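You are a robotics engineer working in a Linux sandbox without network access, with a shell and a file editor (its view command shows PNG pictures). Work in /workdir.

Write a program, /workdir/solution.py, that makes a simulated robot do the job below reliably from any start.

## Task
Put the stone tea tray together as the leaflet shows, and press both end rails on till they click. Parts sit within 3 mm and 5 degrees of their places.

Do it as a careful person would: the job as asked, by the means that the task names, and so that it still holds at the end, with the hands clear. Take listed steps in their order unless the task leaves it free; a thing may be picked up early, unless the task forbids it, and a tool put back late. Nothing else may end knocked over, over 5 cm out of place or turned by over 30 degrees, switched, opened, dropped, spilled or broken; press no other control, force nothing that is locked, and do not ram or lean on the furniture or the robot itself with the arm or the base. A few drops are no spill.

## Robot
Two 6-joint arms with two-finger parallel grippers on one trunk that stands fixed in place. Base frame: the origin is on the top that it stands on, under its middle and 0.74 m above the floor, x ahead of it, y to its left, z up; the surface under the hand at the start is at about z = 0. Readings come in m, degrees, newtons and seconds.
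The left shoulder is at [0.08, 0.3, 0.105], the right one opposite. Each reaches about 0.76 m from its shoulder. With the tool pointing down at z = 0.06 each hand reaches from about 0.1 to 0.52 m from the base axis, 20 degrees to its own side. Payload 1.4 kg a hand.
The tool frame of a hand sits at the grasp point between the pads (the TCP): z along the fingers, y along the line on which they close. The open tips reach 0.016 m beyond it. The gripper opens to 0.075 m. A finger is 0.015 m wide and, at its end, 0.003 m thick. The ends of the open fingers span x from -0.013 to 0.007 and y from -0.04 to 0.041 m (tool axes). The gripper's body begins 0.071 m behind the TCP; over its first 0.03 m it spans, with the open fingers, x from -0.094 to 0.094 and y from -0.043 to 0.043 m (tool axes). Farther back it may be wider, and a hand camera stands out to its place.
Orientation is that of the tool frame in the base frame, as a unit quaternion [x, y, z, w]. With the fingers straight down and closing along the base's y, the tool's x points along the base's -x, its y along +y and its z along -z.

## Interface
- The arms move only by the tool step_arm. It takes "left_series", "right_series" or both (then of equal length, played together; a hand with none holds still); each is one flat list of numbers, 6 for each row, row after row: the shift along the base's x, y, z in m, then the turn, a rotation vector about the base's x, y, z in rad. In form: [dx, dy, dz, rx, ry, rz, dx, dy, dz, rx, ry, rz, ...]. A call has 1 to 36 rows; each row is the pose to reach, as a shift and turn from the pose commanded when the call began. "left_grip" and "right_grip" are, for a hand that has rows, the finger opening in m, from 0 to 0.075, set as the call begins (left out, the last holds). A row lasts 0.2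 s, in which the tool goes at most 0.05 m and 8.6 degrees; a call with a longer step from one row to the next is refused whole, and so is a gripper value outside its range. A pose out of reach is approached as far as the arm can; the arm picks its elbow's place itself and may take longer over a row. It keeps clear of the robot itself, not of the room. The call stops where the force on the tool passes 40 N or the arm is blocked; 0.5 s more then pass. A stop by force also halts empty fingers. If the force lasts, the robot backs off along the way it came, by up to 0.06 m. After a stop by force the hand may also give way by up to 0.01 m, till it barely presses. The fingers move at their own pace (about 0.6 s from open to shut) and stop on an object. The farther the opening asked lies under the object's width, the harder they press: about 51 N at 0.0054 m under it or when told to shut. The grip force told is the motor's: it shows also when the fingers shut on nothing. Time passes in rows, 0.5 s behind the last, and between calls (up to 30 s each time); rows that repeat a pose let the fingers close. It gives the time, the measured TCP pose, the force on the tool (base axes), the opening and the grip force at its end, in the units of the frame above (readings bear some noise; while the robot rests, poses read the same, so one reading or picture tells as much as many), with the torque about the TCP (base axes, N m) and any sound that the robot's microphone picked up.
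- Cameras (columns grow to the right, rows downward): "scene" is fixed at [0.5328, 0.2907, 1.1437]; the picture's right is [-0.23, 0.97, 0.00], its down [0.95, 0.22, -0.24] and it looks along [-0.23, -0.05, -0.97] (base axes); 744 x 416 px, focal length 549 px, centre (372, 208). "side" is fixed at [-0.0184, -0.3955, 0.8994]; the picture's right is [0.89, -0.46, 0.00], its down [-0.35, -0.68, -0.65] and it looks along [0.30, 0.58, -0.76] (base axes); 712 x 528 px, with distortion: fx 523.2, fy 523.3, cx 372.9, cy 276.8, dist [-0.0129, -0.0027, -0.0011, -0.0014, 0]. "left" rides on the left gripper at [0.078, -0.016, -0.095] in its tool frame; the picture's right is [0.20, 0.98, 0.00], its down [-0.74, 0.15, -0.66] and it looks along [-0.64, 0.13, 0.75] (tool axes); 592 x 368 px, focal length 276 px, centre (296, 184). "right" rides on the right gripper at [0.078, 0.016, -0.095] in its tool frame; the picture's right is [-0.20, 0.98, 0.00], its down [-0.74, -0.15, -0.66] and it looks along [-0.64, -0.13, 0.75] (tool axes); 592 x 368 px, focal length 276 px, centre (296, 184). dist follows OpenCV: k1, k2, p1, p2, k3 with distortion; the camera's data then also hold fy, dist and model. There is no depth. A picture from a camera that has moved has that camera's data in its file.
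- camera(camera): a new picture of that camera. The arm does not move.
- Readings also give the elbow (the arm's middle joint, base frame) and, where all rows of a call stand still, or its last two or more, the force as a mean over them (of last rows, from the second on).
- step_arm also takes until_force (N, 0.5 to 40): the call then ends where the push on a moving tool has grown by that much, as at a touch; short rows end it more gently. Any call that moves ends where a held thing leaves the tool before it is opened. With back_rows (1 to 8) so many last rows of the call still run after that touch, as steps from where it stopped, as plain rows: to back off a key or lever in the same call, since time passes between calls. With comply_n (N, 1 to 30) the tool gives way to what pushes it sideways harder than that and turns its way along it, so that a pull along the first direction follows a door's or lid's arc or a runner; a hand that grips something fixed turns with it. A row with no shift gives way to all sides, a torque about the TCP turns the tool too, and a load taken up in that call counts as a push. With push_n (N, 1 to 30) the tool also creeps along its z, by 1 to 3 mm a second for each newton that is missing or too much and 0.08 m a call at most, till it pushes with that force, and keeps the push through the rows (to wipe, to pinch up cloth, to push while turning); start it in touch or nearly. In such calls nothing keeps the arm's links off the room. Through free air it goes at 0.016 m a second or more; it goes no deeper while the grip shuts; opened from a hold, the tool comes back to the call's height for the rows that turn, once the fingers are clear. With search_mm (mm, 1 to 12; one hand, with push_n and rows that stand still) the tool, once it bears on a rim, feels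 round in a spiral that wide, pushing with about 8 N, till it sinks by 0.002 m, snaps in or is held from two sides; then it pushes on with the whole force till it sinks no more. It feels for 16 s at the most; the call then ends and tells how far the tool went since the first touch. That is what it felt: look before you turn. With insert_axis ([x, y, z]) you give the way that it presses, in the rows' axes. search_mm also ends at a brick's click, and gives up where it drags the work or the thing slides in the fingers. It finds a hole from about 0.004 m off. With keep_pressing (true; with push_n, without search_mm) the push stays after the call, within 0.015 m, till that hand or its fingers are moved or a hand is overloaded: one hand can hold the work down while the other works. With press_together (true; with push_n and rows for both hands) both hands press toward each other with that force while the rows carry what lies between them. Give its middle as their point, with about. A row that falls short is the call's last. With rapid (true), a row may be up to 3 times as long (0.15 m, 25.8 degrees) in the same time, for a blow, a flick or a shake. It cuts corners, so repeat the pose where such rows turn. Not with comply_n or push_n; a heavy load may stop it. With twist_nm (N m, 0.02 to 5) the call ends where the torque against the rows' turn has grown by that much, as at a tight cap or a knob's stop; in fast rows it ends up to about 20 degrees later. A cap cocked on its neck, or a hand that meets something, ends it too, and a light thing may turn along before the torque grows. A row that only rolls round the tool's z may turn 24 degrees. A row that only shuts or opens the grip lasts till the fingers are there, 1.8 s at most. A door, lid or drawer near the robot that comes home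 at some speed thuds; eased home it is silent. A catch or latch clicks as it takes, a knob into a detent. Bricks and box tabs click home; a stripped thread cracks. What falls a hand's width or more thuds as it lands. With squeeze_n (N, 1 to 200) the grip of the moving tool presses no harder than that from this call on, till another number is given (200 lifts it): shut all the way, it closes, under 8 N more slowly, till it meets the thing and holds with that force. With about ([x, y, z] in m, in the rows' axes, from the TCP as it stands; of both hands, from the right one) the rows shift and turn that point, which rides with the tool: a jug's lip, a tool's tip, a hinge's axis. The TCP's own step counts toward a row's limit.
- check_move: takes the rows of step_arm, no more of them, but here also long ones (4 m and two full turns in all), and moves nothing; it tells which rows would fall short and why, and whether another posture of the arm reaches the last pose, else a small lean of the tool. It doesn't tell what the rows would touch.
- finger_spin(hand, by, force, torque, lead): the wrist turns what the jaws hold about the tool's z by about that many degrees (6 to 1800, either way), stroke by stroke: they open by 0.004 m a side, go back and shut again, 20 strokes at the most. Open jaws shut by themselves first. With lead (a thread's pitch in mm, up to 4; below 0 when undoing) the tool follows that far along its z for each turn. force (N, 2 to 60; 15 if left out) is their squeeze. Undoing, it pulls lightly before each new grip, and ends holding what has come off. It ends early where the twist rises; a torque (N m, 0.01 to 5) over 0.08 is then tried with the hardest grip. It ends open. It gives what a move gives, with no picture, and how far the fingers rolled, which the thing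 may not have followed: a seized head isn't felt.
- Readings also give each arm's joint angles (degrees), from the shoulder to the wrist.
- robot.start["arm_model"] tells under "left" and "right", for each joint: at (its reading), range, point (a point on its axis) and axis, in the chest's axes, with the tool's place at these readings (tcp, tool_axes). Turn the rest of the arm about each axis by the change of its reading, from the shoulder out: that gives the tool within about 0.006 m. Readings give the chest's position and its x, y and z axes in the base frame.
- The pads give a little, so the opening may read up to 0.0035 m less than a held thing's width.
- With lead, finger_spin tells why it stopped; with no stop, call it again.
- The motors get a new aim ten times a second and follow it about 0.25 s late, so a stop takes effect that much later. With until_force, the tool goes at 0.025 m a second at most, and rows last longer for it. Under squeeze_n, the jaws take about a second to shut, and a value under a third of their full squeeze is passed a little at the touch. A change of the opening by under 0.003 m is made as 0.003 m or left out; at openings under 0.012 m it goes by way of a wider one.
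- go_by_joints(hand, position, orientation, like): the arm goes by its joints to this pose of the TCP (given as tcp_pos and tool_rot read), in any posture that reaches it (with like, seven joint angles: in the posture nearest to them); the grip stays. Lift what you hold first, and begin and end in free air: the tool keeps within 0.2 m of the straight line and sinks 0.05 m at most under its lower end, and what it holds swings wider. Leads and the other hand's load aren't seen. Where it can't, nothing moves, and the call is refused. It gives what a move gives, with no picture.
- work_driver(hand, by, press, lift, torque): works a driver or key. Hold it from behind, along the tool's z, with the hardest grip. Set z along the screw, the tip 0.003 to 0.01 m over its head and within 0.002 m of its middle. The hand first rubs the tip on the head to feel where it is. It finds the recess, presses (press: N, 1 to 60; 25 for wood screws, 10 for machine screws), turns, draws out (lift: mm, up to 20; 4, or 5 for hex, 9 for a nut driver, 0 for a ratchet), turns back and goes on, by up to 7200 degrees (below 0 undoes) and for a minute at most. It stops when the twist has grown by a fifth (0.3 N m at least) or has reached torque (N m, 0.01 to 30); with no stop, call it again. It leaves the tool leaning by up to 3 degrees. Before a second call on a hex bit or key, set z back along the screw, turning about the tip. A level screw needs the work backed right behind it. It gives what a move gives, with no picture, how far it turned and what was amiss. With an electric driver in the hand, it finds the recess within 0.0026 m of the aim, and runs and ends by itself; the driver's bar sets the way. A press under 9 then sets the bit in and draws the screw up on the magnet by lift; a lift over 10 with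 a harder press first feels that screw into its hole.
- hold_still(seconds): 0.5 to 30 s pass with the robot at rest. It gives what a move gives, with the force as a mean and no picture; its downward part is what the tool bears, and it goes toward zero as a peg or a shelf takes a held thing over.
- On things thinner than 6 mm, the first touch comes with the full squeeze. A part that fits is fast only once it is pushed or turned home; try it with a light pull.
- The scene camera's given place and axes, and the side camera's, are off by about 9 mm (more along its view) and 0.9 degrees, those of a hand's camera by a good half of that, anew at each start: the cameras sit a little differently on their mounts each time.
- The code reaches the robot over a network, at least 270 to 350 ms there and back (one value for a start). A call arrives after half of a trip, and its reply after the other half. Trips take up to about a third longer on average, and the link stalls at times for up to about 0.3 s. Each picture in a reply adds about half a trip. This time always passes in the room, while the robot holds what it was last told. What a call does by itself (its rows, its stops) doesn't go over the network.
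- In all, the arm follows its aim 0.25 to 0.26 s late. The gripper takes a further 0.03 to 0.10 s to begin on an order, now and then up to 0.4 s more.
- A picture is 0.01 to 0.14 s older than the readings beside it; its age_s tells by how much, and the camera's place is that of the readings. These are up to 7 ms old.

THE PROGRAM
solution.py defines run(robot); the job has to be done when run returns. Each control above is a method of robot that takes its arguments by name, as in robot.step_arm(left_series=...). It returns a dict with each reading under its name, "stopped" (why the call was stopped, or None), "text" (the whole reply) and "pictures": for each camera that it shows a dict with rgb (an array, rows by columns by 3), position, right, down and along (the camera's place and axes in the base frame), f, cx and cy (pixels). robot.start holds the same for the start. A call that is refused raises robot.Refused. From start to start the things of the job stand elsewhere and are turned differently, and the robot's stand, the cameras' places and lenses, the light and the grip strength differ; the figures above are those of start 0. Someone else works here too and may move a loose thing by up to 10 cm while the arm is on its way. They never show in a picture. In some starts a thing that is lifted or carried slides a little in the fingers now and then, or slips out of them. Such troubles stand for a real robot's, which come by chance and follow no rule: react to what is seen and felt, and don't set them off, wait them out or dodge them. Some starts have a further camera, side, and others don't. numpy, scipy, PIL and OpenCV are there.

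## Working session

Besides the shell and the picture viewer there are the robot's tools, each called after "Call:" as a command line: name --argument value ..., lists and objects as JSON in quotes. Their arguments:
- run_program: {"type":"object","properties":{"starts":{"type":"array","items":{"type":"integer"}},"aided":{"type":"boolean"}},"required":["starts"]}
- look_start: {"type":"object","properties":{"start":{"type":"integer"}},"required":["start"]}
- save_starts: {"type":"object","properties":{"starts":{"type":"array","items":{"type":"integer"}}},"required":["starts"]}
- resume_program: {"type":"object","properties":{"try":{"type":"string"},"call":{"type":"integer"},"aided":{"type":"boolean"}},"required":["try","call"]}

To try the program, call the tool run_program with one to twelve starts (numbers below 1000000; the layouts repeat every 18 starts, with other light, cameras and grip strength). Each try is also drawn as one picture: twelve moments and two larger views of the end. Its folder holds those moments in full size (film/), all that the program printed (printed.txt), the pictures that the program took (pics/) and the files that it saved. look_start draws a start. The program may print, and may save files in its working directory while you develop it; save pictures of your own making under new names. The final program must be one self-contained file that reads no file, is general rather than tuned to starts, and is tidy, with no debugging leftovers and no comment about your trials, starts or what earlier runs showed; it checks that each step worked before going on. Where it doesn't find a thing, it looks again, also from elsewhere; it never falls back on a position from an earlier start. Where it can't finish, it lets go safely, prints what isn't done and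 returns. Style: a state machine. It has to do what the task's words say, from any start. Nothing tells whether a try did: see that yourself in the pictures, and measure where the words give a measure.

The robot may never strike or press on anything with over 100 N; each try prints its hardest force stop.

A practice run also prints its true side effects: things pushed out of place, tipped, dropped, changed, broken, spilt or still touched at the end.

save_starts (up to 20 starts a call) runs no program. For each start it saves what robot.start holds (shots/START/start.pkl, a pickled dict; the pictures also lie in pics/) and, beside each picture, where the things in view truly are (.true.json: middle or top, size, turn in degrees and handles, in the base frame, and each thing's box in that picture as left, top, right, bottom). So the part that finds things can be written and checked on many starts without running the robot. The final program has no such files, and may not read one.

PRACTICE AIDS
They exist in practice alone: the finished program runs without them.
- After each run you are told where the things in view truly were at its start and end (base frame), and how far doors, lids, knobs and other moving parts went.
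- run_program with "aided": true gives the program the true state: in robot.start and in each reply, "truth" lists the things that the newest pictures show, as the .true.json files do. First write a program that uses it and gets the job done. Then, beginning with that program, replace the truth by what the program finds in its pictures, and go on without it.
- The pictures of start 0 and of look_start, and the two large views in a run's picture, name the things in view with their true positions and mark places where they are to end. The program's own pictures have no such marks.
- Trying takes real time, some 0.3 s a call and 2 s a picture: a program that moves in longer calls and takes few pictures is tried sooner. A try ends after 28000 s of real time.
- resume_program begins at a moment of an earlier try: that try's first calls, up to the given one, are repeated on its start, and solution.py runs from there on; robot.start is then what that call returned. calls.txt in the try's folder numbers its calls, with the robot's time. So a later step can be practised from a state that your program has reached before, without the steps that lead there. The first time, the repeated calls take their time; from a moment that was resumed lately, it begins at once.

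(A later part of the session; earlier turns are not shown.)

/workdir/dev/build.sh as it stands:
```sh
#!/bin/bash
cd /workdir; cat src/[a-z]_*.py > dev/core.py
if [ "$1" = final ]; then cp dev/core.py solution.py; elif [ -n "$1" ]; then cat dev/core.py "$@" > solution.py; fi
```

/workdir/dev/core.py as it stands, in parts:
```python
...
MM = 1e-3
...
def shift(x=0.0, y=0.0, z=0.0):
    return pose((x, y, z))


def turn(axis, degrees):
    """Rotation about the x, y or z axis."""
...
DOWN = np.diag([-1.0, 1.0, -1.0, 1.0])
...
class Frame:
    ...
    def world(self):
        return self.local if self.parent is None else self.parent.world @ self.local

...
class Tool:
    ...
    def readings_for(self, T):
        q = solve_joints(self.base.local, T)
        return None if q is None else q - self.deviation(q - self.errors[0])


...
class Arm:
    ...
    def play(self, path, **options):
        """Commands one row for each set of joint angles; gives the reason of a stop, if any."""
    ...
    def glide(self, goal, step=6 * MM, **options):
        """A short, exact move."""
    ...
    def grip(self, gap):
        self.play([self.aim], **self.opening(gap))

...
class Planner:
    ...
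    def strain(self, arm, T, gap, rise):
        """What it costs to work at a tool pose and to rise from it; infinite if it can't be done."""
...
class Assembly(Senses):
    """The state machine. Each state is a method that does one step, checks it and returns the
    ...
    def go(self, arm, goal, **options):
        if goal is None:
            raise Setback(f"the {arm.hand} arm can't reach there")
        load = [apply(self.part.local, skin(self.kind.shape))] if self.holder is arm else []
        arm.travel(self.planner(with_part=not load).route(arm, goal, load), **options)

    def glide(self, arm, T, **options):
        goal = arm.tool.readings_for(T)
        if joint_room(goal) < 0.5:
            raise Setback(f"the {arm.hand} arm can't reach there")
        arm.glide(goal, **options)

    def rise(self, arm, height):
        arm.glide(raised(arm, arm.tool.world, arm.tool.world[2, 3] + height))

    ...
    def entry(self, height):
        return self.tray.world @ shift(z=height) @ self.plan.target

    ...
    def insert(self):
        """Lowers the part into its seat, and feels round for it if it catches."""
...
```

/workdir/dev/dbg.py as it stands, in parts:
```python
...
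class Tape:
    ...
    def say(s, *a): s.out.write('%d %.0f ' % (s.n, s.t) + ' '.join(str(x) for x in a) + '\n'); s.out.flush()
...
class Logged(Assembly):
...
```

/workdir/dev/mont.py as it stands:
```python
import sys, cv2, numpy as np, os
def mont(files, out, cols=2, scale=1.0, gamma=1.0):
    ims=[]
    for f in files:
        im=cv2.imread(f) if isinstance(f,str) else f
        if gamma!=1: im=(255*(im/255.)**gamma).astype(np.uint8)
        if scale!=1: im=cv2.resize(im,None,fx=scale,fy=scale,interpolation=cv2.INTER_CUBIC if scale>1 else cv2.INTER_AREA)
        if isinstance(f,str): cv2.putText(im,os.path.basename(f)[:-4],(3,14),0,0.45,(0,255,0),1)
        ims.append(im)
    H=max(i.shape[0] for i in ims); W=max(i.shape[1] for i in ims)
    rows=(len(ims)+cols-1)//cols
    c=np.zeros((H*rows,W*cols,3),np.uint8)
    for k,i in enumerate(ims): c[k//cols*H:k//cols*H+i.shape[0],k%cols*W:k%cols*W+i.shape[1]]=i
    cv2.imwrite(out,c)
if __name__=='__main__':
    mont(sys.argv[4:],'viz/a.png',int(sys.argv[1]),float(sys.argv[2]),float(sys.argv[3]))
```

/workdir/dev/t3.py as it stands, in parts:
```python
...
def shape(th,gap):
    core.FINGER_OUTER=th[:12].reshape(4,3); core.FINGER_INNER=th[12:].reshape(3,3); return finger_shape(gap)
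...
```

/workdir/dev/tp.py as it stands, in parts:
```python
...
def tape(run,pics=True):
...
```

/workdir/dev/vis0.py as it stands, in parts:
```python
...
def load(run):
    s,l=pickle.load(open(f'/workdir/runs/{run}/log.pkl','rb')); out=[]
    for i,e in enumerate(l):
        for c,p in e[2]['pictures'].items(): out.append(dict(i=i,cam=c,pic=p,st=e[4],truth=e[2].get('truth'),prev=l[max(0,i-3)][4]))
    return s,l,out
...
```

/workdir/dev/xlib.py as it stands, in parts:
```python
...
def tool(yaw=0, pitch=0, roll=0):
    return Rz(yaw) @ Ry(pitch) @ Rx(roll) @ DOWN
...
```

```bash
cd /workdir && cat dev/replay.py dev/tp.py dev/t7.py dev/truth.py; cat shots/2/*scene*.true.json 2>/dev/null | head -c 3000; ls shots/2 shots/2/pics
```

```text
"""replay.py RUN [first last]: replays a tape through the present code; draws the matches of calls first..last"""
import sys,os; sys.path.insert(0,'/workdir/dev')
src=open(f'/workdir/runs/{sys.argv[1]}/solution.py').read() if __name__=='__main__' and not os.environ.get('NEW') else open('/workdir/dev/core.py').read()+open('/workdir/dev/dbg.py').read()
exec(compile(src,'core','exec'))
from mont import mont
def tape(run):
    f=open(f'/workdir/runs/{run}/tape.pkl','rb')
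    while True:
        try: o=pickle.load(f)
        except EOFError: return
        for p in o.get('pictures',{}).values(): p['rgb']=cv2.imdecode(p['rgb'],1)
        yield o
class End(Exception): pass
class Player:
    class Refused(Exception): pass
    def __init__(s,run,last): s.g=tape(run); s.start=next(s.g); s.n=0; s.last=last
    def __getattr__(s,name):
        def call(**k):
            o=next(s.g,None); s.n+=1
            if o is None or s.n>s.last: raise End()
            if o['call'][0]!=name or o['call'][1].get('camera')!=k.get('camera'): print('DIVERGED',s.n,name,o['call'][0]); raise End()
            if 'refused' in o: raise s.Refused(o['refused'])
            return o
        return call
def draw(view,ms,scale=1,gamma=.65):
    im=(255*(view.image[...,::-1].clip(0,255)/255.)**gamma).astype('u1'); im[view.hidden>0,0]=110
    im=cv2.resize(im,None,fx=scale,fy=scale,interpolation=cv2.INTER_CUBIC)
    for m in ms:
        if not hasattr(m,'detail'): continue
        ch,px,n,found,miss,ag,J=m.detail
        for p,a in zip(px+n*(found-miss)[:,None],ag): cv2.circle(im,tuple(((p+.5)*scale-.5).round().astype(int).tolist()),1,(0,255,0) if a>.3 else (0,0,255),-1)
    return im
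def replay(run,first=0,last=10**6,quiet=False,want=None):
    shots={}
    class Shown(Logged):
        def shown(s,view,ms):
            if s.robot.n>=first and (want is None or s.robot.n in want): shots.setdefault(s.robot.n,[view,[]])[1].append(max(ms,key=lambda e:merit(e[1]))[0])
    t=Tape(Player(run,last),False); say=t.say; t.say=lambda *a: (t.n>=first and not quiet) and say(*a); A=Shown(t)
    try: A.run()
    except End: pass
    return A,shots
if __name__=='__main__':
    want=[int(x) for x in sys.argv[2].split(',')] if ',' in sys.argv[2] else None
    a,b=(min(want),max(want)) if want else map(int,sys.argv[2:4])
    A,shots=replay(sys.argv[1],a,b,bool(want),want); ims=[]
    for n,(v,ms) in list(shots.items())[:9]:
        im=draw(v,ms,1 if len(shots)>2 else 1.5); cv2.putText(im,str(n),(3,14),0,.5,(0,255,255),1); ims.append(im)
    if ims: mont(ims,'/workdir/viz/a.png',3 if len(ims)>4 else 2)
import pickle,cv2
def tape(run,pics=True):
    f=open(f'/workdir/runs/{run}/tape.pkl','rb')
    while True:
        try: o=pickle.load(f)
        except EOFError: return
        for p in o.get('pictures',{}).values():
            if pics: p['rgb']=cv2.imdecode(p['rgb'],1)
        yield o
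from t1 import *
from truth import things
class R: pass
KN={k.name:k for k in (PAN,PALE_SLAT,DARK_SLAT,RAIL,BLOCK,TRAY)}; KN.update({'notched bearer':BEARER,'stone tea tray':TRAY})
def tpose(t):
    k=KN[t['name']]; return shift(*t['centre'][:2],k.rest)@turn('z',t['yaw']+(90 if k in(BEARER,RAIL) else 0))
if __name__=='__main__':
  for s in map(int,sys.argv[1:]):
    r=R(); r.start=pickle.load(open(f'shots/{s}/start.pkl','rb')); F=Filter(); arms=[Arm(r,F,h) for h in SIDE]; T=things(s)
    loose=[(KN[t['name']],tpose(t)) for t in T if t['name'] in KN]; tray=[p for k,p in loose if k is TRAY][0]
    lf=([t for t in T if 'leaflet' in t['name']]+[dict(centre=[.67,-.2],yaw=-90)])[0]; L=shift(*lf['centre'][:2])@turn('z',lf['yaw']+90)
    if L[0,0]<0: L=L@turn('z',180)
    L=L@shift(-.0965)@turn('y',36); main=min(arms,key=lambda a:np.linalg.norm(a.base[:2,3]-tray[:2,3])); txt=''; placed=[]; t0=time.time()
    for k in LEAFLET_STEPS:
        txt+=' '+k.name[:4]+':'
        for seat in k.seats:
            c=[e for e in loose if e[0] is k]
            if not c: txt+=' none'; continue
            e=min(c,key=lambda e:np.linalg.norm(e[1][:2,3]-main.base[:2,3])); loose=[u for u in loose if u is not e]
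            P=Planner([(L,LEAFLET_BOX)]+[(p,u.shape.boxes) for u,p in loose+placed]); S=tray@seat
            pl=P.transfer(main,k,P.picks(main,k,e[1]),S,k.grip.entry+.01)
            ln=lambda pl:np.arccos(-pl.hold[2,2])/DEG
            txt+=' %.1f'%pl.cost
            if pl.cost>EASY:
                pl=P.relay(arms,k,e[1],main,S); txt+='>%s%.1f'%(pl.arm and pl.arm.hand[0],pl.cost)
            placed.append((k,S))
    print(s,'%.0fs'%(time.time()-t0),txt)
import json,glob,numpy as np
def things(s):
    out=[]
    for f in sorted(glob.glob(f'/workdir/shots/{s}/pics/*.true.json')):
        for t in json.load(open(f))['things']:
            if not any(t['name']==u['name'] and np.allclose(t['centre'],u['centre'],atol=2e-3) for u in out): out.append(t)
    return out
shots/2:
pics
start.pkl

shots/2/pics:
000_left.json
000_left.png
000_left.true.json
000_right.json
000_right.png
000_right.true.json
000_scene.json
000_scene.png
000_scene.true.json
000_side.json
000_side.png
000_side.true.json
```

```bash
cd /workdir && python3 - <<'E'
import sys; sys.path.insert(0,'dev')
from tp import tape
import numpy as np
for n,o in enumerate(tape('013_start2',False)):
    if n in (383,384,385,392,393,394,397,398,399):
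        print('-----',n,o['call'][0],{k:v for k,v in o['call'][1].items() if 'series' not in k})
        print('\n'.join(l for l in o['text'].split('\n') if not l.startswith(('right','chest','truth')))[:1200])
        if n==393: print(list(o.keys()))
E
python3 -c "
import json;d=json.load(open('/workdir/shots/2/pics/000_scene.true.json'))
for t in d['things']:
    if t['name'] in('end rail','stone tea tray'): print(t)
print([k for k in d])"; ls runs/013_start2; tail -5 runs/013_start2/calls.txt
```

```text
----- 383 step_arm {}
time: 848.6
left_tcp_pos: [0.3584, 0.3416, 0.083]
left_tool_rot: [0.085, 0.996, -0.01, 0.02]
left_force: [1.5, 0.3, 8.8]
left_ft_torque: [-0.01, 0.16, 0.04]
left_finger_gap: 0.0291
left_gripper_force: 52.0
left_joint angles: [-6.5, 14.3, 0.0, 97.6, 66.0, 88.4, -16.2]
left_elbow: [0.1451, 0.3099, 0.3609]
left joints allow a turn about the tool's z of: [100.0, -140.0]
----- 384 step_arm {}
time: 849.8
left_tcp_pos: [0.3584, 0.3409, 0.0837]
left_tool_rot: [0.086, 0.996, -0.009, 0.02]
left_force: [1.1, -0.2, 0.5]
left_ft_torque: [0.01, 0.09, 0.01]
left_finger_gap: 0.0291
left_gripper_force: 52.4
left_joint angles: [-6.3, 14.3, 0.0, 97.5, 66.2, 88.6, -16.1]
left_elbow: [0.1438, 0.3089, 0.3611]
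left joints allow a turn about the tool's z of: [100.0, -140.0]
----- 385 step_arm {'push_n': 8, 'search_mm': 5, 'insert_axis': [0, 0, -1]}
time: 856.9
left_tcp_pos: [0.3591, 0.343, 0.0741]
left_tool_rot: [0.086, 0.996, -0.014, 0.036]
left_force: [0.7, 0.1, -0.5]
left_mean force: [0.89, -0.54, 6.66]
left_ft_torque: [0.0, 0.06, 0.02]
left_finger_gap: 0.0291
left_gripper_force: 52.2
left_joint angles: [-7.1, 13.3, 0.0, 100.8, 62.3, 87.6, -16.8]
left_elbow: [0.1399, 0.3099, 0.362]
left joints allow a turn about the tool's z of: [100.0, -140.0]
the left tool went since the first touch: [0.0005, 0.001, -0.0099]
stopped in row 1 (left hand): it sank and bears again, or is held from two sides; the commanded pose is now the measured one
----- 392 step_arm {}
time: 873.9
left_tcp_pos: [0.4904, 0.3241, 0.0884]
left_tool_rot: [0.821, -0.571, 0.021, 0.006]
left_force: [-1.4, 0.1, 0.1]
left_ft_torque: [-0.04, 0.02, 0.0]
left_finger_gap: 0.0
left_gripper_force: 40.2
left_joint angles: [-9.8, 32.8, 0.0, 71.0, 75.0, 87.9, 100.6]
left_elbow: [0.2209, 0.3279, 0.327]
left joints allow a turn about the tool's z of: [230.0, -10.0]
----- 393 step_arm {'push_n': 30, 'insert_axis': [0, 0, -1]}
time: 877.8
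left_tcp_pos: [0.492, 0.3239, 0.0814]
left_tool_rot: [0.819, -0.571, 0.059, -0.012]
left_force: [-5.5, 1.2, 24.1]
left_mean force: [-3.05, 1.61, 16.36]
left_ft_torque: [0.24, 0.21, 0.03]
left_finger_gap: 0.0
left_gripper_force: 39.7
left_joint angles: [-10.4, 28.7, 0.0, 79.7, 65.9, 86.1, 100.1]
left_elbow: [0.2041, 0.326, 0.3369]
left joints allow a turn about the tool's z of: [230.0, -10.0]
['stopped', 'text', 'time', 'left_tcp_pos', 'left_tool_rot', 'left_force', 'left_mean force', 'left_ft_torque', 'left_finger_gap', 'left_gripper_force', 'left_joint angles', 'left_elbow', 'right_tcp_pos', 'right_tool_rot', 'right_force', 'right_mean force', 'right_ft_torque', 'right_finger_gap', 'right_gripper_force', 'right_joint angles', 'right_elbow', "left joints allow a turn about the tool's z of", 'chest position', 'chest axes', 'truth', 'pictures', 'call']
----- 394 step_arm {}
time: 880.6
left_tcp_pos: [0.4923, 0.3237, 0.0832]
left_tool_rot: [0.819, -0.571, 0.053, -0.004]
left_force: [-4.5, 1.6, 13.0]
left_ft_torque: [0.11, 0.07, 0.03]
left_finger_gap: 0.0
left_gripper_force: 39.9
left_joint angles: [-10.4, 29.7, 0.0, 77.5, 68.1, 86.0, 100.1]
left_elbow: [0.208, 0.3268, 0.334]
left joints allow a turn about the tool's z of: [230.0, -10.0]
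----- 397 step_arm {}
time: 890.1
left_tcp_pos: [0.3172, 0.3476, 0.0839]
left_tool_rot: [-0.176, 0.984, -0.018, 0.009]
left_force: [1.5, -0.3, 0.9]
left_ft_torque: [0.01, 0.03, 0.02]
left_finger_gap: 0.0
left_gripper_force: 39.5
left_joint angles: [-13.0, 7.0, 0.0, 106.4, 65.6, 88.0, 7.3]
left_elbow: [0.1111, 0.312, 0.3671]
left joints allow a turn about the tool's z of: [130.0, -110.0]
----- 398 step_arm {'push_n': 30, 'insert_axis': [0, 0, -1]}
time: 894.0
left_tcp_pos: [0.3152, 0.3471, 0.0786]
left_tool_rot: [-0.176, 0.984, -0.017, 0.029]
left_force: [-0.4, 1.4, 29.7]
left_mean force: [0.18, 0.56, 21.67]
left_ft_torque: [-0.05, 0.21, -0.04]
left_finger_gap: 0.0
left_gripper_force: 39.5
left_joint angles: [-13.0, 4.7, 0.0, 109.9, 62.1, 87.9, 7.3]
left_elbow: [0.1011, 0.309, 0.3681]
left joints allow a turn about the tool's z of: [130.0, -110.0]
----- 399 step_arm {}
time: 896.8
left_tcp_pos: [0.317, 0.3473, 0.082]
left_tool_rot: [-0.175, 0.984, -0.017, 0.025]
left_force: [-2.2, -0.6, 10.1]
left_ft_torque: [-0.02, 0.03, -0.05]
left_finger_gap: 0.0
left_gripper_force: 39.4
left_joint angles: [-13.0, 5.4, 0.0, 108.4, 63.4, 87.9, 7.2]
left_elbow: [0.104, 0.31, 0.3679]
left joints allow a turn about the tool's z of: [130.0, -110.0]
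{'name': 'stone tea tray', 'centre': [0.389, 0.217, 0.027], 'size': [0.27, 0.204, 0.054], 'yaw': -97.0, 'tilt': 0, 'foot_top_z': [0.0, 0.055], 'box': [298, 134, 425, 233]}
{'name': 'end rail', 'centre': [0.14, 0.384, 0.015], 'size': [0.03, 0.204, 0.023], 'yaw': -2.0, 'tilt': 0, 'foot_top_z': [0.003, 0.026], 'box': [263, 300, 335, 330]}
{'name': 'end rail', 'centre': [0.15, 0.044, 0.015], 'size': [0.03, 0.204, 0.023], 'yaw': -5.0, 'tilt': 0, 'foot_top_z': [0.003, 0.026], 'box': [414, 255, 508, 283]}
['time_s', 'things']
calls.txt
film
film.png
log.txt
pics
printed.txt
solution.py
tape.pkl
413 940.4 s camera
414 945.0 s step_arm
415 951.8 s step_arm
416 953.4 s step_arm
417 953.8 s camera
```

```bash
cd /workdir && cat > /tmp/exp.py <<'E'
_init = Assembly.__init__
def _i(s, robot):
    _init(s, robot); s.todo = s.todo[-2:]
Logged.__init__ = _i
def rep(arm, tag):
    r = arm.reply; h = arm.hand
    arm.robot.say(tag, 'z %.1f' % (arm.tool.world[2, 3] * 1e3), r[h + '_tcp_pos'], r[h + '_force'], r.get(h + '_mean force'), r[h + '_ft_torque'], arm.aim - arm.tool.q,
                  [(t['centre'], t['foot_top_z'], t['tilt']) for t in r.get('truth', []) if t['name'] == 'end rail' and t['centre'][2] > 0.04])
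def _press(s):
    arm = s.plan.arm; s.robot.say('PRESS')
    arm.grip(0)
    planner, spot = s.planner(), s.entry(s.kind.shape.high[2])
    tools = [spot @ turn("z", yaw) @ turn("y", -lean) @ DOWN @ shift(z=-16 * MM) for lean in (0, 8, 16) for yaw in range(0, 360, 30)]
    T = min(tools, key=lambda T: planner.strain(arm, T, 0, 0.03) + 66 * (1 + T[2, 2]))
    s.go(arm, arm.tool.readings_for(shift(z=0.025) @ T))
    s.glide(arm, shift(z=2 * MM) @ T); rep(arm, 'over')
    for d in range(0, 60, 5):
        q = arm.tool.readings_for(shift(z=-d * MM) @ T)
        st = arm.play([q, q, q]); rep(arm, 'd %d' % d)
        if st: break
    arm.play([arm.tool.q]); s.rise(arm, 0.03); rep(arm, 'up')
    return None
Logged.press = _press
Logged.STOP = staticmethod(lambda s, name: s.setbacks > 3)
E
dev/build.sh dev/dbg.py /tmp/exp.py
```

```text
(no output)
```

Call:
run_program --starts '[5,11,3]' --aided true

```text
start 5: the program ran to its end; ended at 334 s after 139 calls; force stops 0; side effects: dt rail1 is still touched; picture: runs/014_start5/film.png
truly, at the start (base frame, m): stone tea tray middle [0.387, 0.176, 0.027], turned -90.0 degrees; drip pan middle [0.398, 0.428, 0.01], turned 0.0 degrees; notched bearer middle [0.469, 0.573, 0.01], turned -99.0 degrees; notched bearer middle [0.244, 0.636, 0.01], turned 148.0 degrees; pale slat middle [0.39, -0.051, 0.007], turned 5.0 degrees; dark slat middle [0.452, -0.356, 0.007], turned 156.0 degrees; pale slat middle [0.365, 0.012, 0.007], turned -2.0 degrees; pale slat middle [0.364, -0.274, 0.007], turned -1.0 degrees; pale slat middle [0.356, -0.13, 0.007], turned 6.0 degrees; dark slat middle [0.37, -0.177, 0.007], turned 0.0 degrees; pale slat middle [0.495, -0.218, 0.007], turned -174.0 degrees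; end rail middle [0.206, 0.297, 0.015], turned 24.0 degrees; end rail middle [0.154, 0.055, 0.015], turned 0.0 degrees; rail block middle [0.206, 0.297, 0.007], turned -66.0 degrees; tea tray leaflet middle [0.64, 0.297, 0.133], turned -88.0 degrees; rail block middle [0.154, 0.055, 0.007], turned -90.0 degrees
truly, at the end (base frame, m): stone tea tray middle [0.387, 0.176, 0.027], turned -90.0 degrees; drip pan middle [0.398, 0.428, 0.01], turned 0.0 degrees; notched bearer middle [0.469, 0.573, 0.01], turned -99.0 degrees; notched bearer middle [0.244, 0.636, 0.01], turned 148.0 degrees; pale slat middle [0.39, -0.051, 0.007], turned 5.0 degrees; dark slat middle [0.452, -0.356, 0.007], turned 156.0 degrees; pale slat middle [0.365, 0.012, 0.007], turned -2.0 degrees; pale slat middle [0.364, -0.274, 0.007], turned -1.0 degrees; pale slat middle [0.356, -0.13, 0.007], turned 6.0 degrees; dark slat middle [0.37, -0.177, 0.007], turned 0.0 degrees; pale slat middle [0.495, -0.218, 0.007], turned -174.0 degrees; end rail middle [0.388, 0.295, 0.055], turned 90.0 degrees; end rail middle [0.386, 0.294, 0.078], turned 89.0 degrees; rail block middle [0.206, 0.297, 0.007], turned -66.0 degrees; tea tray leaflet middle [0.64, 0.297, 0.133], turned -88.0 degrees; rail block middle [0.154, 0.055, 0.007], turned -90.0 degrees
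insert: the end rail stays 12 mm above its seat
_press: row 1 steps farther than a row can; nothing moved
insert: the end rail stays 21 mm above its seat
insert: the end rail stays 21 mm above its seat

start 11: the program ran to its end; ended at 296 s after 110 calls; force stops 0; side effects: dt rail1 is still touched; picture: runs/014_start11/film.png
truly, at the start (base frame, m): stone tea tray middle [0.414, 0.16, 0.027], turned -91.0 degrees; drip pan middle [0.437, 0.476, 0.01], turned -89.0 degrees; notched bearer middle [0.358, 0.709, 0.01], turned 114.0 degrees; notched bearer middle [0.414, 0.633, 0.01], turned 90.0 degrees; pale slat middle [0.317, -0.031, 0.007], turned 14.0 degrees; dark slat middle [0.331, -0.313, 0.007], turned -2.0 degrees; pale slat middle [0.409, -0.18, 0.007], turned 0.0 degrees; pale slat middle [0.368, -0.271, 0.007], turned -3.0 degrees; pale slat middle [0.434, -0.122, 0.007], turned 1.0 degrees; dark slat middle [0.38, -0.39, 0.007], turned -12.0 degrees; pale slat middle [0.377, -0.223, 0.007], turned 5.0 degrees; end rail middle [0.203, 0.357, 0.015], turned 14.0 degrees; end rail middle [0.151, 0.105, 0.015], turned -10.0 degrees; rail block middle [0.203, 0.357, 0.007], turned -76.0 degrees; tea tray leaflet middle [0.643, 0.171, 0.133], turned -92.0 degrees; rail block middle [0.151, 0.105, 0.007], turned -100.0 degrees
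truly, at the end (base frame, m): stone tea tray middle [0.414, 0.16, 0.027], turned -91.0 degrees; drip pan middle [0.437, 0.476, 0.01], turned -89.0 degrees; notched bearer middle [0.358, 0.709, 0.01], turned 114.0 degrees; notched bearer middle [0.414, 0.633, 0.01], turned 90.0 degrees; pale slat middle [0.317, -0.031, 0.007], turned 14.0 degrees; dark slat middle [0.331, -0.313, 0.007], turned -2.0 degrees; pale slat middle [0.409, -0.18, 0.007], turned 0.0 degrees; pale slat middle [0.368, -0.271, 0.007], turned -3.0 degrees; pale slat middle [0.434, -0.122, 0.007], turned 1.0 degrees; dark slat middle [0.38, -0.39, 0.007], turned -12.0 degrees; pale slat middle [0.377, -0.223, 0.007], turned 5.0 degrees; end rail middle [0.416, 0.28, 0.055], turned -91.0 degrees; end rail middle [0.417, 0.279, 0.079], turned -91.0 degrees; rail block middle [0.203, 0.357, 0.007], turned -76.0 degrees; tea tray leaflet middle [0.643, 0.171, 0.133], turned -92.0 degrees; rail block middle [0.151, 0.105, 0.007], turned -100.0 degrees
_press: row 1 steps farther than a row can; nothing moved
approach: the end rail is not under the hand
insert: the end rail stays 13 mm above its seat
insert: the end rail stays 11 mm above its seat

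start 3: the program ran to its end; ended at 253 s after 105 calls; force stops 0; side effects: dt rail1 is still touched; picture: runs/014_start3/film.png
truly, at the start (base frame, m): stone tea tray middle [0.432, 0.174, 0.027], turned -94.0 degrees; drip pan middle [0.388, 0.435, 0.01], turned 2.0 degrees; notched bearer middle [0.209, 0.561, 0.01], turned -98.0 degrees; notched bearer middle [0.432, 0.625, 0.01], turned -112.0 degrees; pale slat middle [0.363, -0.054, 0.007], turned -3.0 degrees; dark slat middle [0.433, -0.142, 0.007], turned -1.0 degrees; pale slat middle [0.383, -0.016, 0.007], turned 0.0 degrees; pale slat middle [0.262, -0.337, 0.007], turned 173.0 degrees; pale slat middle [0.364, -0.1, 0.007], turned 3.0 degrees; dark slat middle [0.346, -0.18, 0.007], turned 0.0 degrees; pale slat middle [0.453, -0.226, 0.007], turned -8.0 degrees; end rail middle [0.217, 0.326, 0.015], turned -8.0 degrees; end rail middle [0.147, 0.074, 0.012], turned 9.0 degrees; rail block middle [0.217, 0.326, 0.007], turned -98.0 degrees; tea tray leaflet middle [0.672, 0.267, 0.133], turned -90.0 degrees; rail block middle [0.215, 0.045, 0.007], turned -90.0 degrees
truly, at the end (base frame, m): stone tea tray middle [0.432, 0.174, 0.027], turned -94.0 degrees; drip pan middle [0.388, 0.435, 0.01], turned 2.0 degrees; notched bearer middle [0.209, 0.561, 0.01], turned -98.0 degrees; notched bearer middle [0.432, 0.625, 0.01], turned -112.0 degrees; pale slat middle [0.363, -0.054, 0.007], turned -3.0 degrees; dark slat middle [0.433, -0.142, 0.007], turned -1.0 degrees; pale slat middle [0.383, -0.016, 0.007], turned 0.0 degrees; pale slat middle [0.262, -0.337, 0.007], turned 173.0 degrees; pale slat middle [0.364, -0.1, 0.007], turned 3.0 degrees; dark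 slat middle [0.346, -0.18, 0.007], turned 0.0 degrees; pale slat middle [0.453, -0.226, 0.007], turned -8.0 degrees; end rail middle [0.44, 0.294, 0.055], turned -94.0 degrees; end rail middle [0.439, 0.293, 0.078], turned 87.0 degrees; rail block middle [0.217, 0.326, 0.007], turned -98.0 degrees; tea tray leaflet middle [0.672, 0.267, 0.133], turned -90.0 degrees; rail block middle [0.215, 0.045, 0.007], turned -90.0 degrees
_press: row 1 steps farther than a row can; nothing moved
align: the seat is out of reach with this grasp
align: the seat is out of reach with this grasp
insert: the end rail stays 21 mm above its seat
```

```bash
cd /workdir; for s in 5 11 3; do echo == $s; grep -E "PRESS| d [0-9]| over | up |!|height" runs/014_start$s/log.txt | head -24 | cut -c1-250; done
```

```text
== 5
42 107    height 12.1 force [-0.4, 0.3, 11.1]
44 126    ! step_arm None the left tool went since the first touch: [-0.0002, -0.0012, -0.0006]
44 126    height 12.0 force [1.0, 0.1, 8.1]
44 126    height 12.0 force [1.0, 0.1, 8.1]
63 155    height 0.6 force [1.8, -0.4, 4.7]
63 155    height 0.6 force [1.8, -0.4, 4.7]
66 160 PRESS
69 168 over z 83.6 [0.3861, 0.2949, 0.0841] [-0.3, 0.4, -0.1] None [0.01, -0.02, -0.02] [ 0.12  0.1  -0.43  0.09  0.01 -0.04] [([0.388, 0.295, 0.056], [0.045, 0.068], 0)]
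70 169 d 0 z 83.5 [0.3865, 0.2951, 0.084] [-1.1, 0.0, 0.3] [-0.7, -0.02, -0.14] [-0.01, 0.01, 0.02] [ 0.1   0.26 -0.04 -0.25  0.03 -0.04] [([0.388, 0.295, 0.056], [0.045, 0.068], 0)]
71 171 d 5 z 82.7 [0.3869, 0.2951, 0.0832] [0.1, -0.4, 4.1] [0.6, -0.31, 4.24] [0.02, -0.01, -0.01] [ 0.07  0.37  0.79 -1.08  0.07 -0.05] [([0.388, 0.296, 0.056], [0.045, 0.068], 0)]
72 172 d 10 z 82.3 [0.3868, 0.2952, 0.0829] [1.7, -1.0, 8.3] [2.14, -0.05, 7.98] [0.0, 0.0, 0.03] [ 0.06  0.59  1.56 -2.01  0.06 -0.04] [([0.388, 0.296, 0.056], [0.044, 0.068], 0)]
73 174 d 15 z 82.0 [0.3866, 0.2952, 0.0827] [2.1, -1.3, 10.3] [1.75, -0.26, 10.08] [0.04, 0.06, -0.01] [ 0.05  1.15  1.92 -2.57  0.06 -0.04] [([0.388, 0.296, 0.056], [0.044, 0.069], 0)]
74 175 d 20 z 82.0 [0.3865, 0.2953, 0.0827] [2.0, 0.0, 13.0] [1.5, -0.18, 12.61] [0.02, 0.05, -0.01] [ 0.04  1.82  2.17 -2.99  0.06 -0.04] [([0.388, 0.296, 0.056], [0.044, 0.069], 1)]
75 176 d 25 z 81.7 [0.3864, 0.2953, 0.0824] [0.7, 0.4, 13.7] [1.76, -0.19, 14.27] [0.02, 0.05, 0.0] [ 0.04  2.3   2.63 -3.66  0.06 -0.04] [([0.388, 0.296, 0.056], [0.044, 0.069], 1)]
76 178    ! step_arm None heard: snap
76 178 d 30 z 80.6 [0.3867, 0.2953, 0.0812] [2.1, -0.6, 16.1] [1.57, -0.32, 16.91] [0.03, 0.05, -0.03] [ 0.04  2.81  2.87 -4.01  0.06 -0.04] [([0.388, 0.295, 0.055], [0.044, 0.067], 0)]
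77 179 d 35 z 80.4 [0.3866, 0.2952, 0.081] [1.3, -0.4, 18.0] [1.33, -0.41, 18.99] [0.04, 0.05, -0.01] [ 0.05  3.34  3.28 -4.66  0.07 -0.04] [([0.388, 0.295, 0.055], [0.044, 0.067], 0)]
78 181 d 40 z 80.2 [0.3866, 0.2953, 0.0808] [1.2, 0.3, 21.0] [1.05, -0.55, 21.3] [0.01, 0.07, -0.02] [ 0.03  3.95  3.61 -5.22  0.06 -0.04] [([0.388, 0.295, 0.055], [0.044, 0.067], 0)]
79 182 d 45 z 80.0 [0.3863, 0.2954, 0.0806] [1.1, -0.2, 23.0] [0.75, -0.49, 23.13] [0.0, 0.13, -0.02] [ 0.03  4.53  3.95 -5.89  0.05 -0.04] [([0.388, 0.295, 0.055], [0.044, 0.067], 0)]
80 184 d 50 z 79.7 [0.386, 0.2954, 0.0802] [0.1, -0.9, 26.4] [0.27, 0.06, 25.86] [0.01, 0.1, 0.01] [ 0.02  5.13  4.22 -6.51  0.05 -0.04] [([0.388, 0.295, 0.055], [0.044, 0.067], 0)]
81 185 d 55 z 78.6 [0.3849, 0.2953, 0.0791] [-0.5, -0.6, 28.2] [-0.44, -0.13, 27.65] [0.03, 0.13, -0.02] [ 0.04  5.69  4.37 -7.19  0.06 -0.04] [([0.388, 0.295, 0.055], [0.044, 0.067], 0)]
114 264    height 21.4 force [-0.1, -0.7, 18.4]
116 283    ! step_arm None the left tool went since the first touch: [0.0002, -0.0014, -0.0008]
116 283    height 21.1 force [3.3, 0.3, 7.4]
== 11
40 107    height 0.8 force [1.3, 0.3, 2.1]
40 107    height 0.8 force [1.3, 0.3, 2.1]
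43 112 PRESS
46 120 over z 83.7 [0.4154, 0.2812, 0.0847] [0.7, -0.1, -0.7] None [-0.03, -0.05, 0.01] [ 0.05 -0.04 -0.18 -0.09 -0.01  0.08] [([0.416, 0.279, 0.056], [0.045, 0.068], 0)]
47 121 d 0 z 83.4 [0.4167, 0.2814, 0.0845] [0.6, 0.1, 0.7] [0.89, -0.03, 0.18] [0.01, 0.0, 0.01] [-0.01  0.11  0.21 -0.21  0.04  0.06] [([0.416, 0.279, 0.056], [0.045, 0.068], 0)]
48 122 d 5 z 82.5 [0.417, 0.2819, 0.0836] [0.1, -0.7, 4.1] [1.07, 0.16, 3.96] [0.04, 0.06, 0.0] [-0.07  0.16  1.08 -1.1   0.01  0.07] [([0.416, 0.279, 0.056], [0.044, 0.068], 0)]
49 124 d 10 z 81.8 [0.4169, 0.282, 0.0833] [1.7, 0.0, 6.5] [2.27, -0.37, 7.46] [0.01, 0.04, 0.04] [-0.09  0.68  1.44 -1.6   0.01  0.08] [([0.416, 0.28, 0.056], [0.044, 0.068], 0)]
50 125 d 15 z 81.4 [0.4166, 0.282, 0.083] [2.3, -0.1, 8.7] [1.83, -0.73, 9.68] [-0.02, 0.06, -0.03] [-0.09  1.2   1.72 -2.07  0.01  0.08] [([0.416, 0.28, 0.056], [0.044, 0.069], 1)]
51 127 d 20 z 80.9 [0.4165, 0.2817, 0.0826] [1.9, -0.4, 10.9] [1.84, -0.1, 11.48] [0.01, 0.1, 0.01] [-0.06  1.75  2.02 -2.55  0.02  0.08] [([0.416, 0.28, 0.056], [0.044, 0.069], 1)]
52 128 d 25 z 80.7 [0.4165, 0.2817, 0.0824] [1.6, -0.4, 13.4] [2.01, -0.16, 13.31] [-0.01, 0.12, -0.01] [-0.09  2.25  2.42 -3.12  0.02  0.08] [([0.416, 0.28, 0.056], [0.044, 0.069], 1)]
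53 130 d 30 z 80.2 [0.4164, 0.2817, 0.082] [0.2, -0.3, 16.3] [1.39, -0.51, 15.16] [0.0, 0.12, 0.01] [-0.1   2.89  2.61 -3.5   0.02  0.09] [([0.416, 0.28, 0.056], [0.044, 0.069], 1)]
54 131    ! step_arm None heard: snap
54 131 d 35 z 78.9 [0.4169, 0.281, 0.0808] [1.1, 0.4, 17.7] [1.15, 0.44, 16.94] [-0.06, 0.15, -0.03] [ 0.    3.31  2.91 -3.88  0.02  0.09] [([0.416, 0.28, 0.055], [0.044, 0.067], 0)]
55 133 d 40 z 78.4 [0.4167, 0.2809, 0.0805] [0.4, -0.2, 18.9] [0.72, 0.02, 18.88] [-0.02, 0.16, 0.02] [-0.09  4.25  2.71 -3.94  0.03 -0.01] [([0.416, 0.28, 0.055], [0.044, 0.067], 0)]
56 134 d 45 z 78.1 [0.4166, 0.2813, 0.0802] [0.0, 0.5, 20.5] [0.53, 0.08, 20.87] [-0.05, 0.18, -0.02] [-0.14  4.5   3.44 -4.93  0.01  0.12] [([0.416, 0.28, 0.055], [0.044, 0.067], 0)]
57 136 d 50 z 77.7 [0.4167, 0.2813, 0.0798] [0.4, 0.3, 23.5] [0.06, -0.09, 23.42] [-0.02, 0.17, 0.01] [-0.12  4.83  4.03 -5.77  0.    0.01] [([0.416, 0.28, 0.055], [0.044, 0.067], 0)]
58 137 d 55 z 77.2 [0.4161, 0.2808, 0.0794] [0.2, 0.4, 24.1] [-0.25, 0.54, 25.4] [0.01, 0.23, -0.02] [-0.04  5.59  4.05 -6.19  0.04  0.02] [([0.416, 0.28, 0.055], [0.044, 0.067], 0)]
90 234    height 13.6 force [1.0, -0.4, 10.9]
92 253    ! step_arm None the left tool went since the first touch: [0.0004, -0.0013, -0.0009]
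92 253    height 12.8 force [1.8, 1.9, 8.9]
92 253    height 12.8 force [1.8, 1.9, 8.9]
107 277    height 11.1 force [1.3, 0.1, 10.5]
109 296    ! step_arm None the left tool went since the first touch: [0.0007, -0.0011, -0.0005]
109 296    height 10.6 force [1.0, 1.9, 8.7]
== 3
41 111    height 1.3 force [3.0, 0.5, 2.6]
41 111    height 1.3 force [3.0, 0.5, 2.6]
44 116 PRESS
47 126 over z 84.2 [0.4387, 0.2945, 0.081] [-0.9, 0.7, -0.7] None [-0.04, 0.0, 0.01] [-0.04 -0.09 -0.01 -0.12 -0.02 -0.02] [([0.44, 0.294, 0.056], [0.045, 0.068], 0)]
48 128 d 0 z 84.0 [0.4392, 0.2944, 0.0808] [-0.3, -0.4, 1.1] [0.57, -0.14, 0.9] [-0.03, 0.02, 0.01] [-0.04  0.07  0.35 -0.4  -0.02 -0.01] [([0.44, 0.294, 0.056], [0.045, 0.068], 0)]
49 129 d 5 z 83.8 [0.4397, 0.2942, 0.0806] [0.7, -1.4, 5.2] [0.9, -0.61, 4.65] [-0.02, 0.05, 0.01] [-0.02  0.17  1.3  -1.34 -0.02 -0.  ] [([0.44, 0.294, 0.056], [0.045, 0.068], 0)]
50 131 d 10 z 83.1 [0.4396, 0.2941, 0.0803] [1.0, 0.0, 6.3] [0.85, -0.48, 6.11] [-0.01, 0.04, 0.01] [-0.01  0.86  1.39 -1.56 -0.01 -0.01] [([0.44, 0.294, 0.056], [0.045, 0.068], 0)]
51 132 d 15 z 83.0 [0.4396, 0.2944, 0.0801] [-1.0, -1.4, 7.9] [0.26, -0.68, 7.9] [0.03, 0.05, -0.02] [-0.01  1.23  1.83 -2.13 -0.11 -0.01] [([0.44, 0.294, 0.056], [0.045, 0.068], 0)]
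52 134 d 20 z 82.7 [0.4392, 0.2948, 0.0798] [-0.1, -0.7, 10.4] [-0.05, -1.2, 9.98] [-0.01, 0.03, 0.05] [ 0.02  1.81  2.04 -2.6  -0.29 -0.01] [([0.44, 0.294, 0.056], [0.045, 0.068], 0)]
53 135 d 25 z 82.4 [0.4392, 0.295, 0.0794] [-0.4, -2.0, 12.3] [-0.54, -1.75, 12.85] [-0.05, 0.02, -0.03] [ 0.08  2.05  2.71 -3.45 -0.5  -0.1 ] [([0.44, 0.294, 0.056], [0.044, 0.068], 0)]
54 137 d 30 z 82.2 [0.439, 0.2949, 0.079] [-2.0, -2.2, 14.0] [-1.49, -1.74, 14.25] [-0.06, 0.0, -0.02] [ 0.19  3.16  2.15 -3.11 -0.7  -0.08] [([0.44, 0.294, 0.056], [0.044, 0.068], 0)]
55 138 d 35 z 81.9 [0.439, 0.2949, 0.0787] [-1.7, -2.8, 16.0] [-1.66, -2.03, 16.36] [-0.07, 0.05, 0.0] [ 0.22  3.49  2.74 -3.89 -0.79 -0.19] [([0.44, 0.294, 0.056], [0.044, 0.068], 0)]
56 140    ! step_arm None heard: snap
56 140 d 40 z 80.9 [0.4389, 0.295, 0.0776] [-2.5, -3.1, 18.8] [-2.06, -2.41, 18.05] [-0.06, 0.09, -0.02] [ 0.3   3.95  2.95 -4.34 -1.   -0.17] [([0.44, 0.294, 0.055], [0.044, 0.067], 0)]
57 141 d 45 z 80.6 [0.4389, 0.2949, 0.0773] [-2.8, -3.1, 19.3] [-2.96, -2.72, 20.47] [-0.1, 0.03, -0.04] [ 0.37  4.55  3.14 -4.78 -1.12 -0.17] [([0.44, 0.294, 0.055], [0.044, 0.067], 0)]
58 142 d 50 z 80.5 [0.4388, 0.2949, 0.0771] [-4.0, -2.6, 21.5] [-3.78, -2.99, 21.73] [-0.11, 0.04, -0.01] [ 0.4   5.16  3.37 -5.28 -1.19 -0.26] [([0.44, 0.294, 0.055], [0.044, 0.067], 0)]
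59 144 d 55 z 80.3 [0.4389, 0.2949, 0.0768] [-4.4, -3.7, 23.6] [-4.59, -3.19, 24.06] [-0.12, 0.04, -0.04] [ 0.49  5.71  3.63 -5.8  -1.4  -0.25] [([0.44, 0.294, 0.055], [0.044, 0.067], 0)]
80 199    ! step_arm None left hand out of reach, approached as far as the arm can: row 5 (row 5: joint 4 at its end (1 is at the shoulder); short by 0.002 m and 4.0 degrees)
85 207    ! step_arm None left hand out of reach, approached as far as the arm can: row 4 (row 4: joint 4 at its end (1 is at the shoulder); short by 0.007 m and 4.0 degrees)
102 234    height 22.5 force [0.6, -1.1, 13.2]
104 252    ! step_arm None the left tool went since the first touch: [0.0002, -0.001, -0.0009]
104 252    height 21.5 force [2.9, 0.7, 8.2]
104 252    height 21.5 force [2.9, 0.7, 8.2]
```

```bash
cd /workdir && dev/show 014_start5 18 64 190
```

```text
18 58     stone tray OK q0.89/0.9/305 [-0.3  0.8 -0.4  0.1 -0.1 -0. ] true-est [-4.7  5.8  1.   0. ]
20 64     stone tray OK q0.93/0.9/274 [-0.6  0.9 -0.7  0.2  0.  -0.1] true-est [-4.5  5.8  1.   0.1]
22 69     stone tray OK q0.87/0.9/90 [-0.5  0.5 -0.1  0.   0.  -0.1] true-est [-4.3  5.8  1.   0.1]
22 69 CHOOSE
22 69    plan end rail left cost 0.2  lean 0 roll 0 at [211. 304.]
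22 69 APPROACH
24 73     end rail OK q0.93/1.0/92 [-2.6  0.8 -0.3 -1.5  0.1 -0.1] true-est [-1.4  6.1  1.4 -0.8]
26 78     end rail OK q0.88/0.9/92 q0.87/0.9/92 [-0.4 -0.7  0.7  1.5 -0.4 -0.1] true-est [-1.3  6.2  0.8 -0.7]
27 81       glide [  1.8  -0.6 -19. ] miss [-0.6 -0.3 -1. ] dq [ 0.5  3.2  2.8 -4.7 -0.7 -0.5] err [ 0.05  0.45  0.06  0.03 -0.16 -0.25]
28 81     end rail OK q0.81/0.6/80 q0.85/0.8/80 [-0.5  0.6  0.1  0.4 -0.1 -0.3] true-est [-0.8  5.5  0.7 -0.4]
28 81 GRASP
30 86       glide [-0. -0. 25.] miss [-0.1 -0.3  0.1] dq [ 0.  -1.6 -5.   6.6  0.  -0. ] err [-0.13 -0.23  0.04  0.06 -0.03 -0.19]
30 86 ALIGN
32 91     end rail OK q0.76/0.5/41 q0.84/1.0/41 q0.84/1.0/41 [ 1.3 -0.1  0.6  0.2 -2.1 -0.1] true-est [ 3.2  5.2  0.1 -0.8]
32 91     stone tray OK q0.97/1.0/79 [-0.1  0.9  0.4 -0.   0.1 -0. ] true-est [-3.8  5.   1.   0.1]
33 94       glide [  1.6  -0.2 -12.8] miss [-0.9 -0.2 -0.1] dq [-0.2 -3.5  6.5 -7.5  0.3  0.2] err [-0.25  0.05 -0.07  0.26  0.04  0.01]
34 94     end rail OK q0.81/0.9/41 q0.80/0.9/41 q0.80/0.9/41 [ 0.1 -0.  -0.1  0.1 -0.2  0. ] true-est [ 3.1  4.6  8.2 -0.9]
34 94     stone tray OK q0.96/1.0/74 [-0.2 -0.2 -0.2 -0.   0.  -0. ] true-est [-3.7  5.   1.   0.1]
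35 96       glide [ 1.1 -0.1 -1.4] miss [-0.7  0.5 -0.5] dq [-0.1  0.   0.3 -0.6  0.1  0.1] err [ 0.19  0.04  0.1   0.06  0.02 -0.06]
36 96     end rail OK q0.81/0.9/41 q0.81/0.9/41 q0.80/0.9/41 [ 0.1  0.   0.1  0.1 -0.1 -0. ] true-est [3.3 4.2 8.8 0.1]
36 96     stone tray OK q0.97/1.0/75 [ 0.1 -0.3 -0.  -0.1 -0.  -0. ] true-est [-3.7  4.9  1.   0.1]
37 99       glide [ 0.8 -0.4 -0.3] miss [-0.1  0.2  0.3] dq [-0.1  0.   0.1 -0.3  0.1  0.1] err [-0.1  -0.02 -0.05  0.08  0.1   0.11]
38 99     end rail OK q0.81/1.0/41 q0.82/1.0/41 q0.82/1.0/41 [ 0.1  0.   0.1  0.1 -0.1 -0. ] true-est [ 2.7  4.   8.6 -0. ]
38 99     stone tray OK q0.97/1.0/72 [-0.3  0.1 -0.  -0.   0.  -0. ] true-est [-3.5  4.9  1.   0.1]
39 101       glide [ 0.1 -0.5  1.3] miss [-0.4  0.1 -0.9] dq [-0.1 -0.4  0.2 -0.2 -0.  -0. ] err [ 0.03  0.09  0.1  -0.01 -0.02 -0.06]
40 101     end rail OK q0.79/0.9/41 q0.79/0.9/41 q0.78/0.9/41 [ 0.  -0.  -0.1  0.1 -0.   0. ] true-est [3.6 4.7 9.  0.1]
40 101     stone tray OK q0.97/1.0/72 [ 0. -0. -0. -0. -0. -0.] true-est [-3.5  4.9  1.   0.1]
41 104       glide [-0.6  0.  -9.8] miss [1.5 0.  5.8] dq [0.  2.1 0.  0.  0.  0. ] err [ 0.15 -0.7  -0.6   0.4   0.03  0.09]
41 104 INSERT
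42 107       glide [ -1.   -0.1 -18.6] miss [ 1.7  0.2 16.1] dq [-0.1  1.3  2.9 -3.3  0.1 -0. ] err [ 0.18 -1.6  -2.    2.18 -0.05  0.01]
42 107    height 12.1 force [-0.4, 0.3, 11.1]
44 126    ! step_arm None the left tool went since the first touch: [-0.0002, -0.0012, -0.0006]
44 126    height 12.0 force [1.0, 0.1, 8.1]
44 126    height 12.0 force [1.0, 0.1, 8.1]
44 126 SETBACK the end rail stays 12 mm above its seat
44 126 RECOVER
46 130       glide [-0.  0. 30.] miss [ -5.4  -3.8 -12.4] dq [ 0.  -0.6 -6.1  6.8 -0.  -0. ] err [ 0.05  0.48  2.35 -1.25 -1.37  0.4 ]
46 130 ALIGN
49 134     end rail OK q0.49/0.1/41 q0.92/1.0/45 [ 0.1 -0.1 -4.6  0.  -4.3  0. ] true-est [ 5.6  4.4  9.  -0.6]
49 134     stone tray OK q0.96/1.0/88 [ 0.1 -0.3 -0.  -0.1 -0.   0. ] true-est [-3.4  4.9  1.   0.1]
50 137       glide [ 4.2  2.9 -6.6] miss [-1.1  1.   0.2] dq [ 0.4 -6.4  8.2 -9.9  0.3 -0.1] err [ 0.01  0.01 -0.04  0.36  0.26 -0.16]
51 137     end rail OK q0.91/0.9/44 [ 0.  -0.1 -0.2  0.  -0.2  0. ] true-est [ 3.9  3.4  8.2 -0.8]
51 137     stone tray OK q0.96/0.9/70 [-1.   0.5 -0.1  0.   0.  -0.1] true-est [-3.2  5.   1.   0.1]
52 140       glide [ 0.8 -1.8 -1.5] miss [-1.6 -0.5 -1.6] dq [-0.2  0.   0.3 -0.6 -0.3  0.2] err [-0.18  0.01  0.36 -0.06 -0.21  0.24]
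53 140     end rail OK q0.85/0.9/44 q0.77/0.9/44 q0.77/0.9/44 [ 0.1 -0.  -0.1  0.  -0.2  0. ] true-est [ 4.5  5.8  7.2 -1.1]
53 140     stone tray OK q0.95/1.0/79 [ 1.5 -0.5 -0.2 -0.  -0.1  0.2] true-est [-3.4  4.8  1.   0.1]
54 142       glide [1.7 1.7 2.8] miss [-0.6 -0.4  1.2] dq [ 0.1 -0.4 -0.2 -0.1  0.3 -0.2] err [ 0.01 -0.45  0.18 -0.04  0.04  0.11]
55 142     end rail OK q0.91/0.9/44 [-0.  -0.  -0.2  0.  -0.1  0. ] true-est [ 4.4  5.1  9.6 -0.9]
55 142     stone tray OK q0.96/1.0/69 [ 0.4 -0.1  0.  -0.  -0.   0. ] true-est [-3.4  4.8  1.   0.1]
56 145       glide [0.6 0.6 0.6] miss [-1.   0.4 -0.5] dq [ 0.1  0.  -0.1 -0.   0.  -0.1] err [ 0.19 -0.    0.12  0.11 -0.14 -0.17]
57 145     end rail OK q0.94/0.9/44 [-0.  -0.  -0.1  0.  -0.   0. ] true-est [ 4.   3.8  9.8 -0.9]
57 145     stone tray OK q0.97/1.0/70 [-0.4 -0.1  0.1 -0.   0.  -0. ] true-est [-3.4  4.7  1.   0.1]
58 147       glide [ 1.1 -0.8  0.5] miss [-0.8  0.9 -0.2] dq [-0.2  0.  -0.1 -0.1  0.1  0.1] err [-0.09 -0.05  0.1   0.07  0.12 -0.05]
59 147     end rail OK q0.93/0.9/44 [-0.  -0.  -0.1  0.  -0.   0. ] true-est [ 3.2  4.3  9.6 -0.9]
59 147     stone tray OK q0.97/1.0/71 [-0.3  0.3  0.   0.   0.  -0.1] true-est [-3.3  4.7  1.   0.1]
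60 149       glide [ 0.6 -1.1  0.4] miss [-1.   0.7 -0.3] dq [-0.2  0.  -0.1 -0.1 -0.1  0. ] err [ 0.09 -0.01  0.07  0.16  0.06 -0.02]
61 149     end rail OK q0.91/0.9/44 [-0.  -0.  -0.1  0.  -0.   0. ] true-est [ 4.   5.1  9.7 -1. ]
61 149     stone tray OK q0.95/1.0/71 [ 0.5 -0.2  0.  -0.  -0.   0.1] true-est [-3.4  4.6  1.   0.1]
62 152       glide [ -0.7   0.  -11.8] miss [ 0.6  0.1 -0.2] dq [0.  2.5 0.  0.  0.  0. ] err [ 0.09  0.02  0.1  -0.25 -0.01  0.  ]
62 152 INSERT
63 155       glide [  0.3  -0.4 -12.6] miss [-0.1  0.8  4.6] dq [-0.1  0.6  2.3 -2.8 -0.   0. ] err [ 0.1  -0.51 -0.51  0.71  0.15  0.18]
63 155    height 0.6 force [1.8, -0.4, 4.7]
63 155    height 0.6 force [1.8, -0.4, 4.7]
```

```bash
cd /workdir && python3 dev/replay.py 014_start5 25,30,40,50 | tail -3
```

```text
insert: the end rail stays 12 mm above its seat
```

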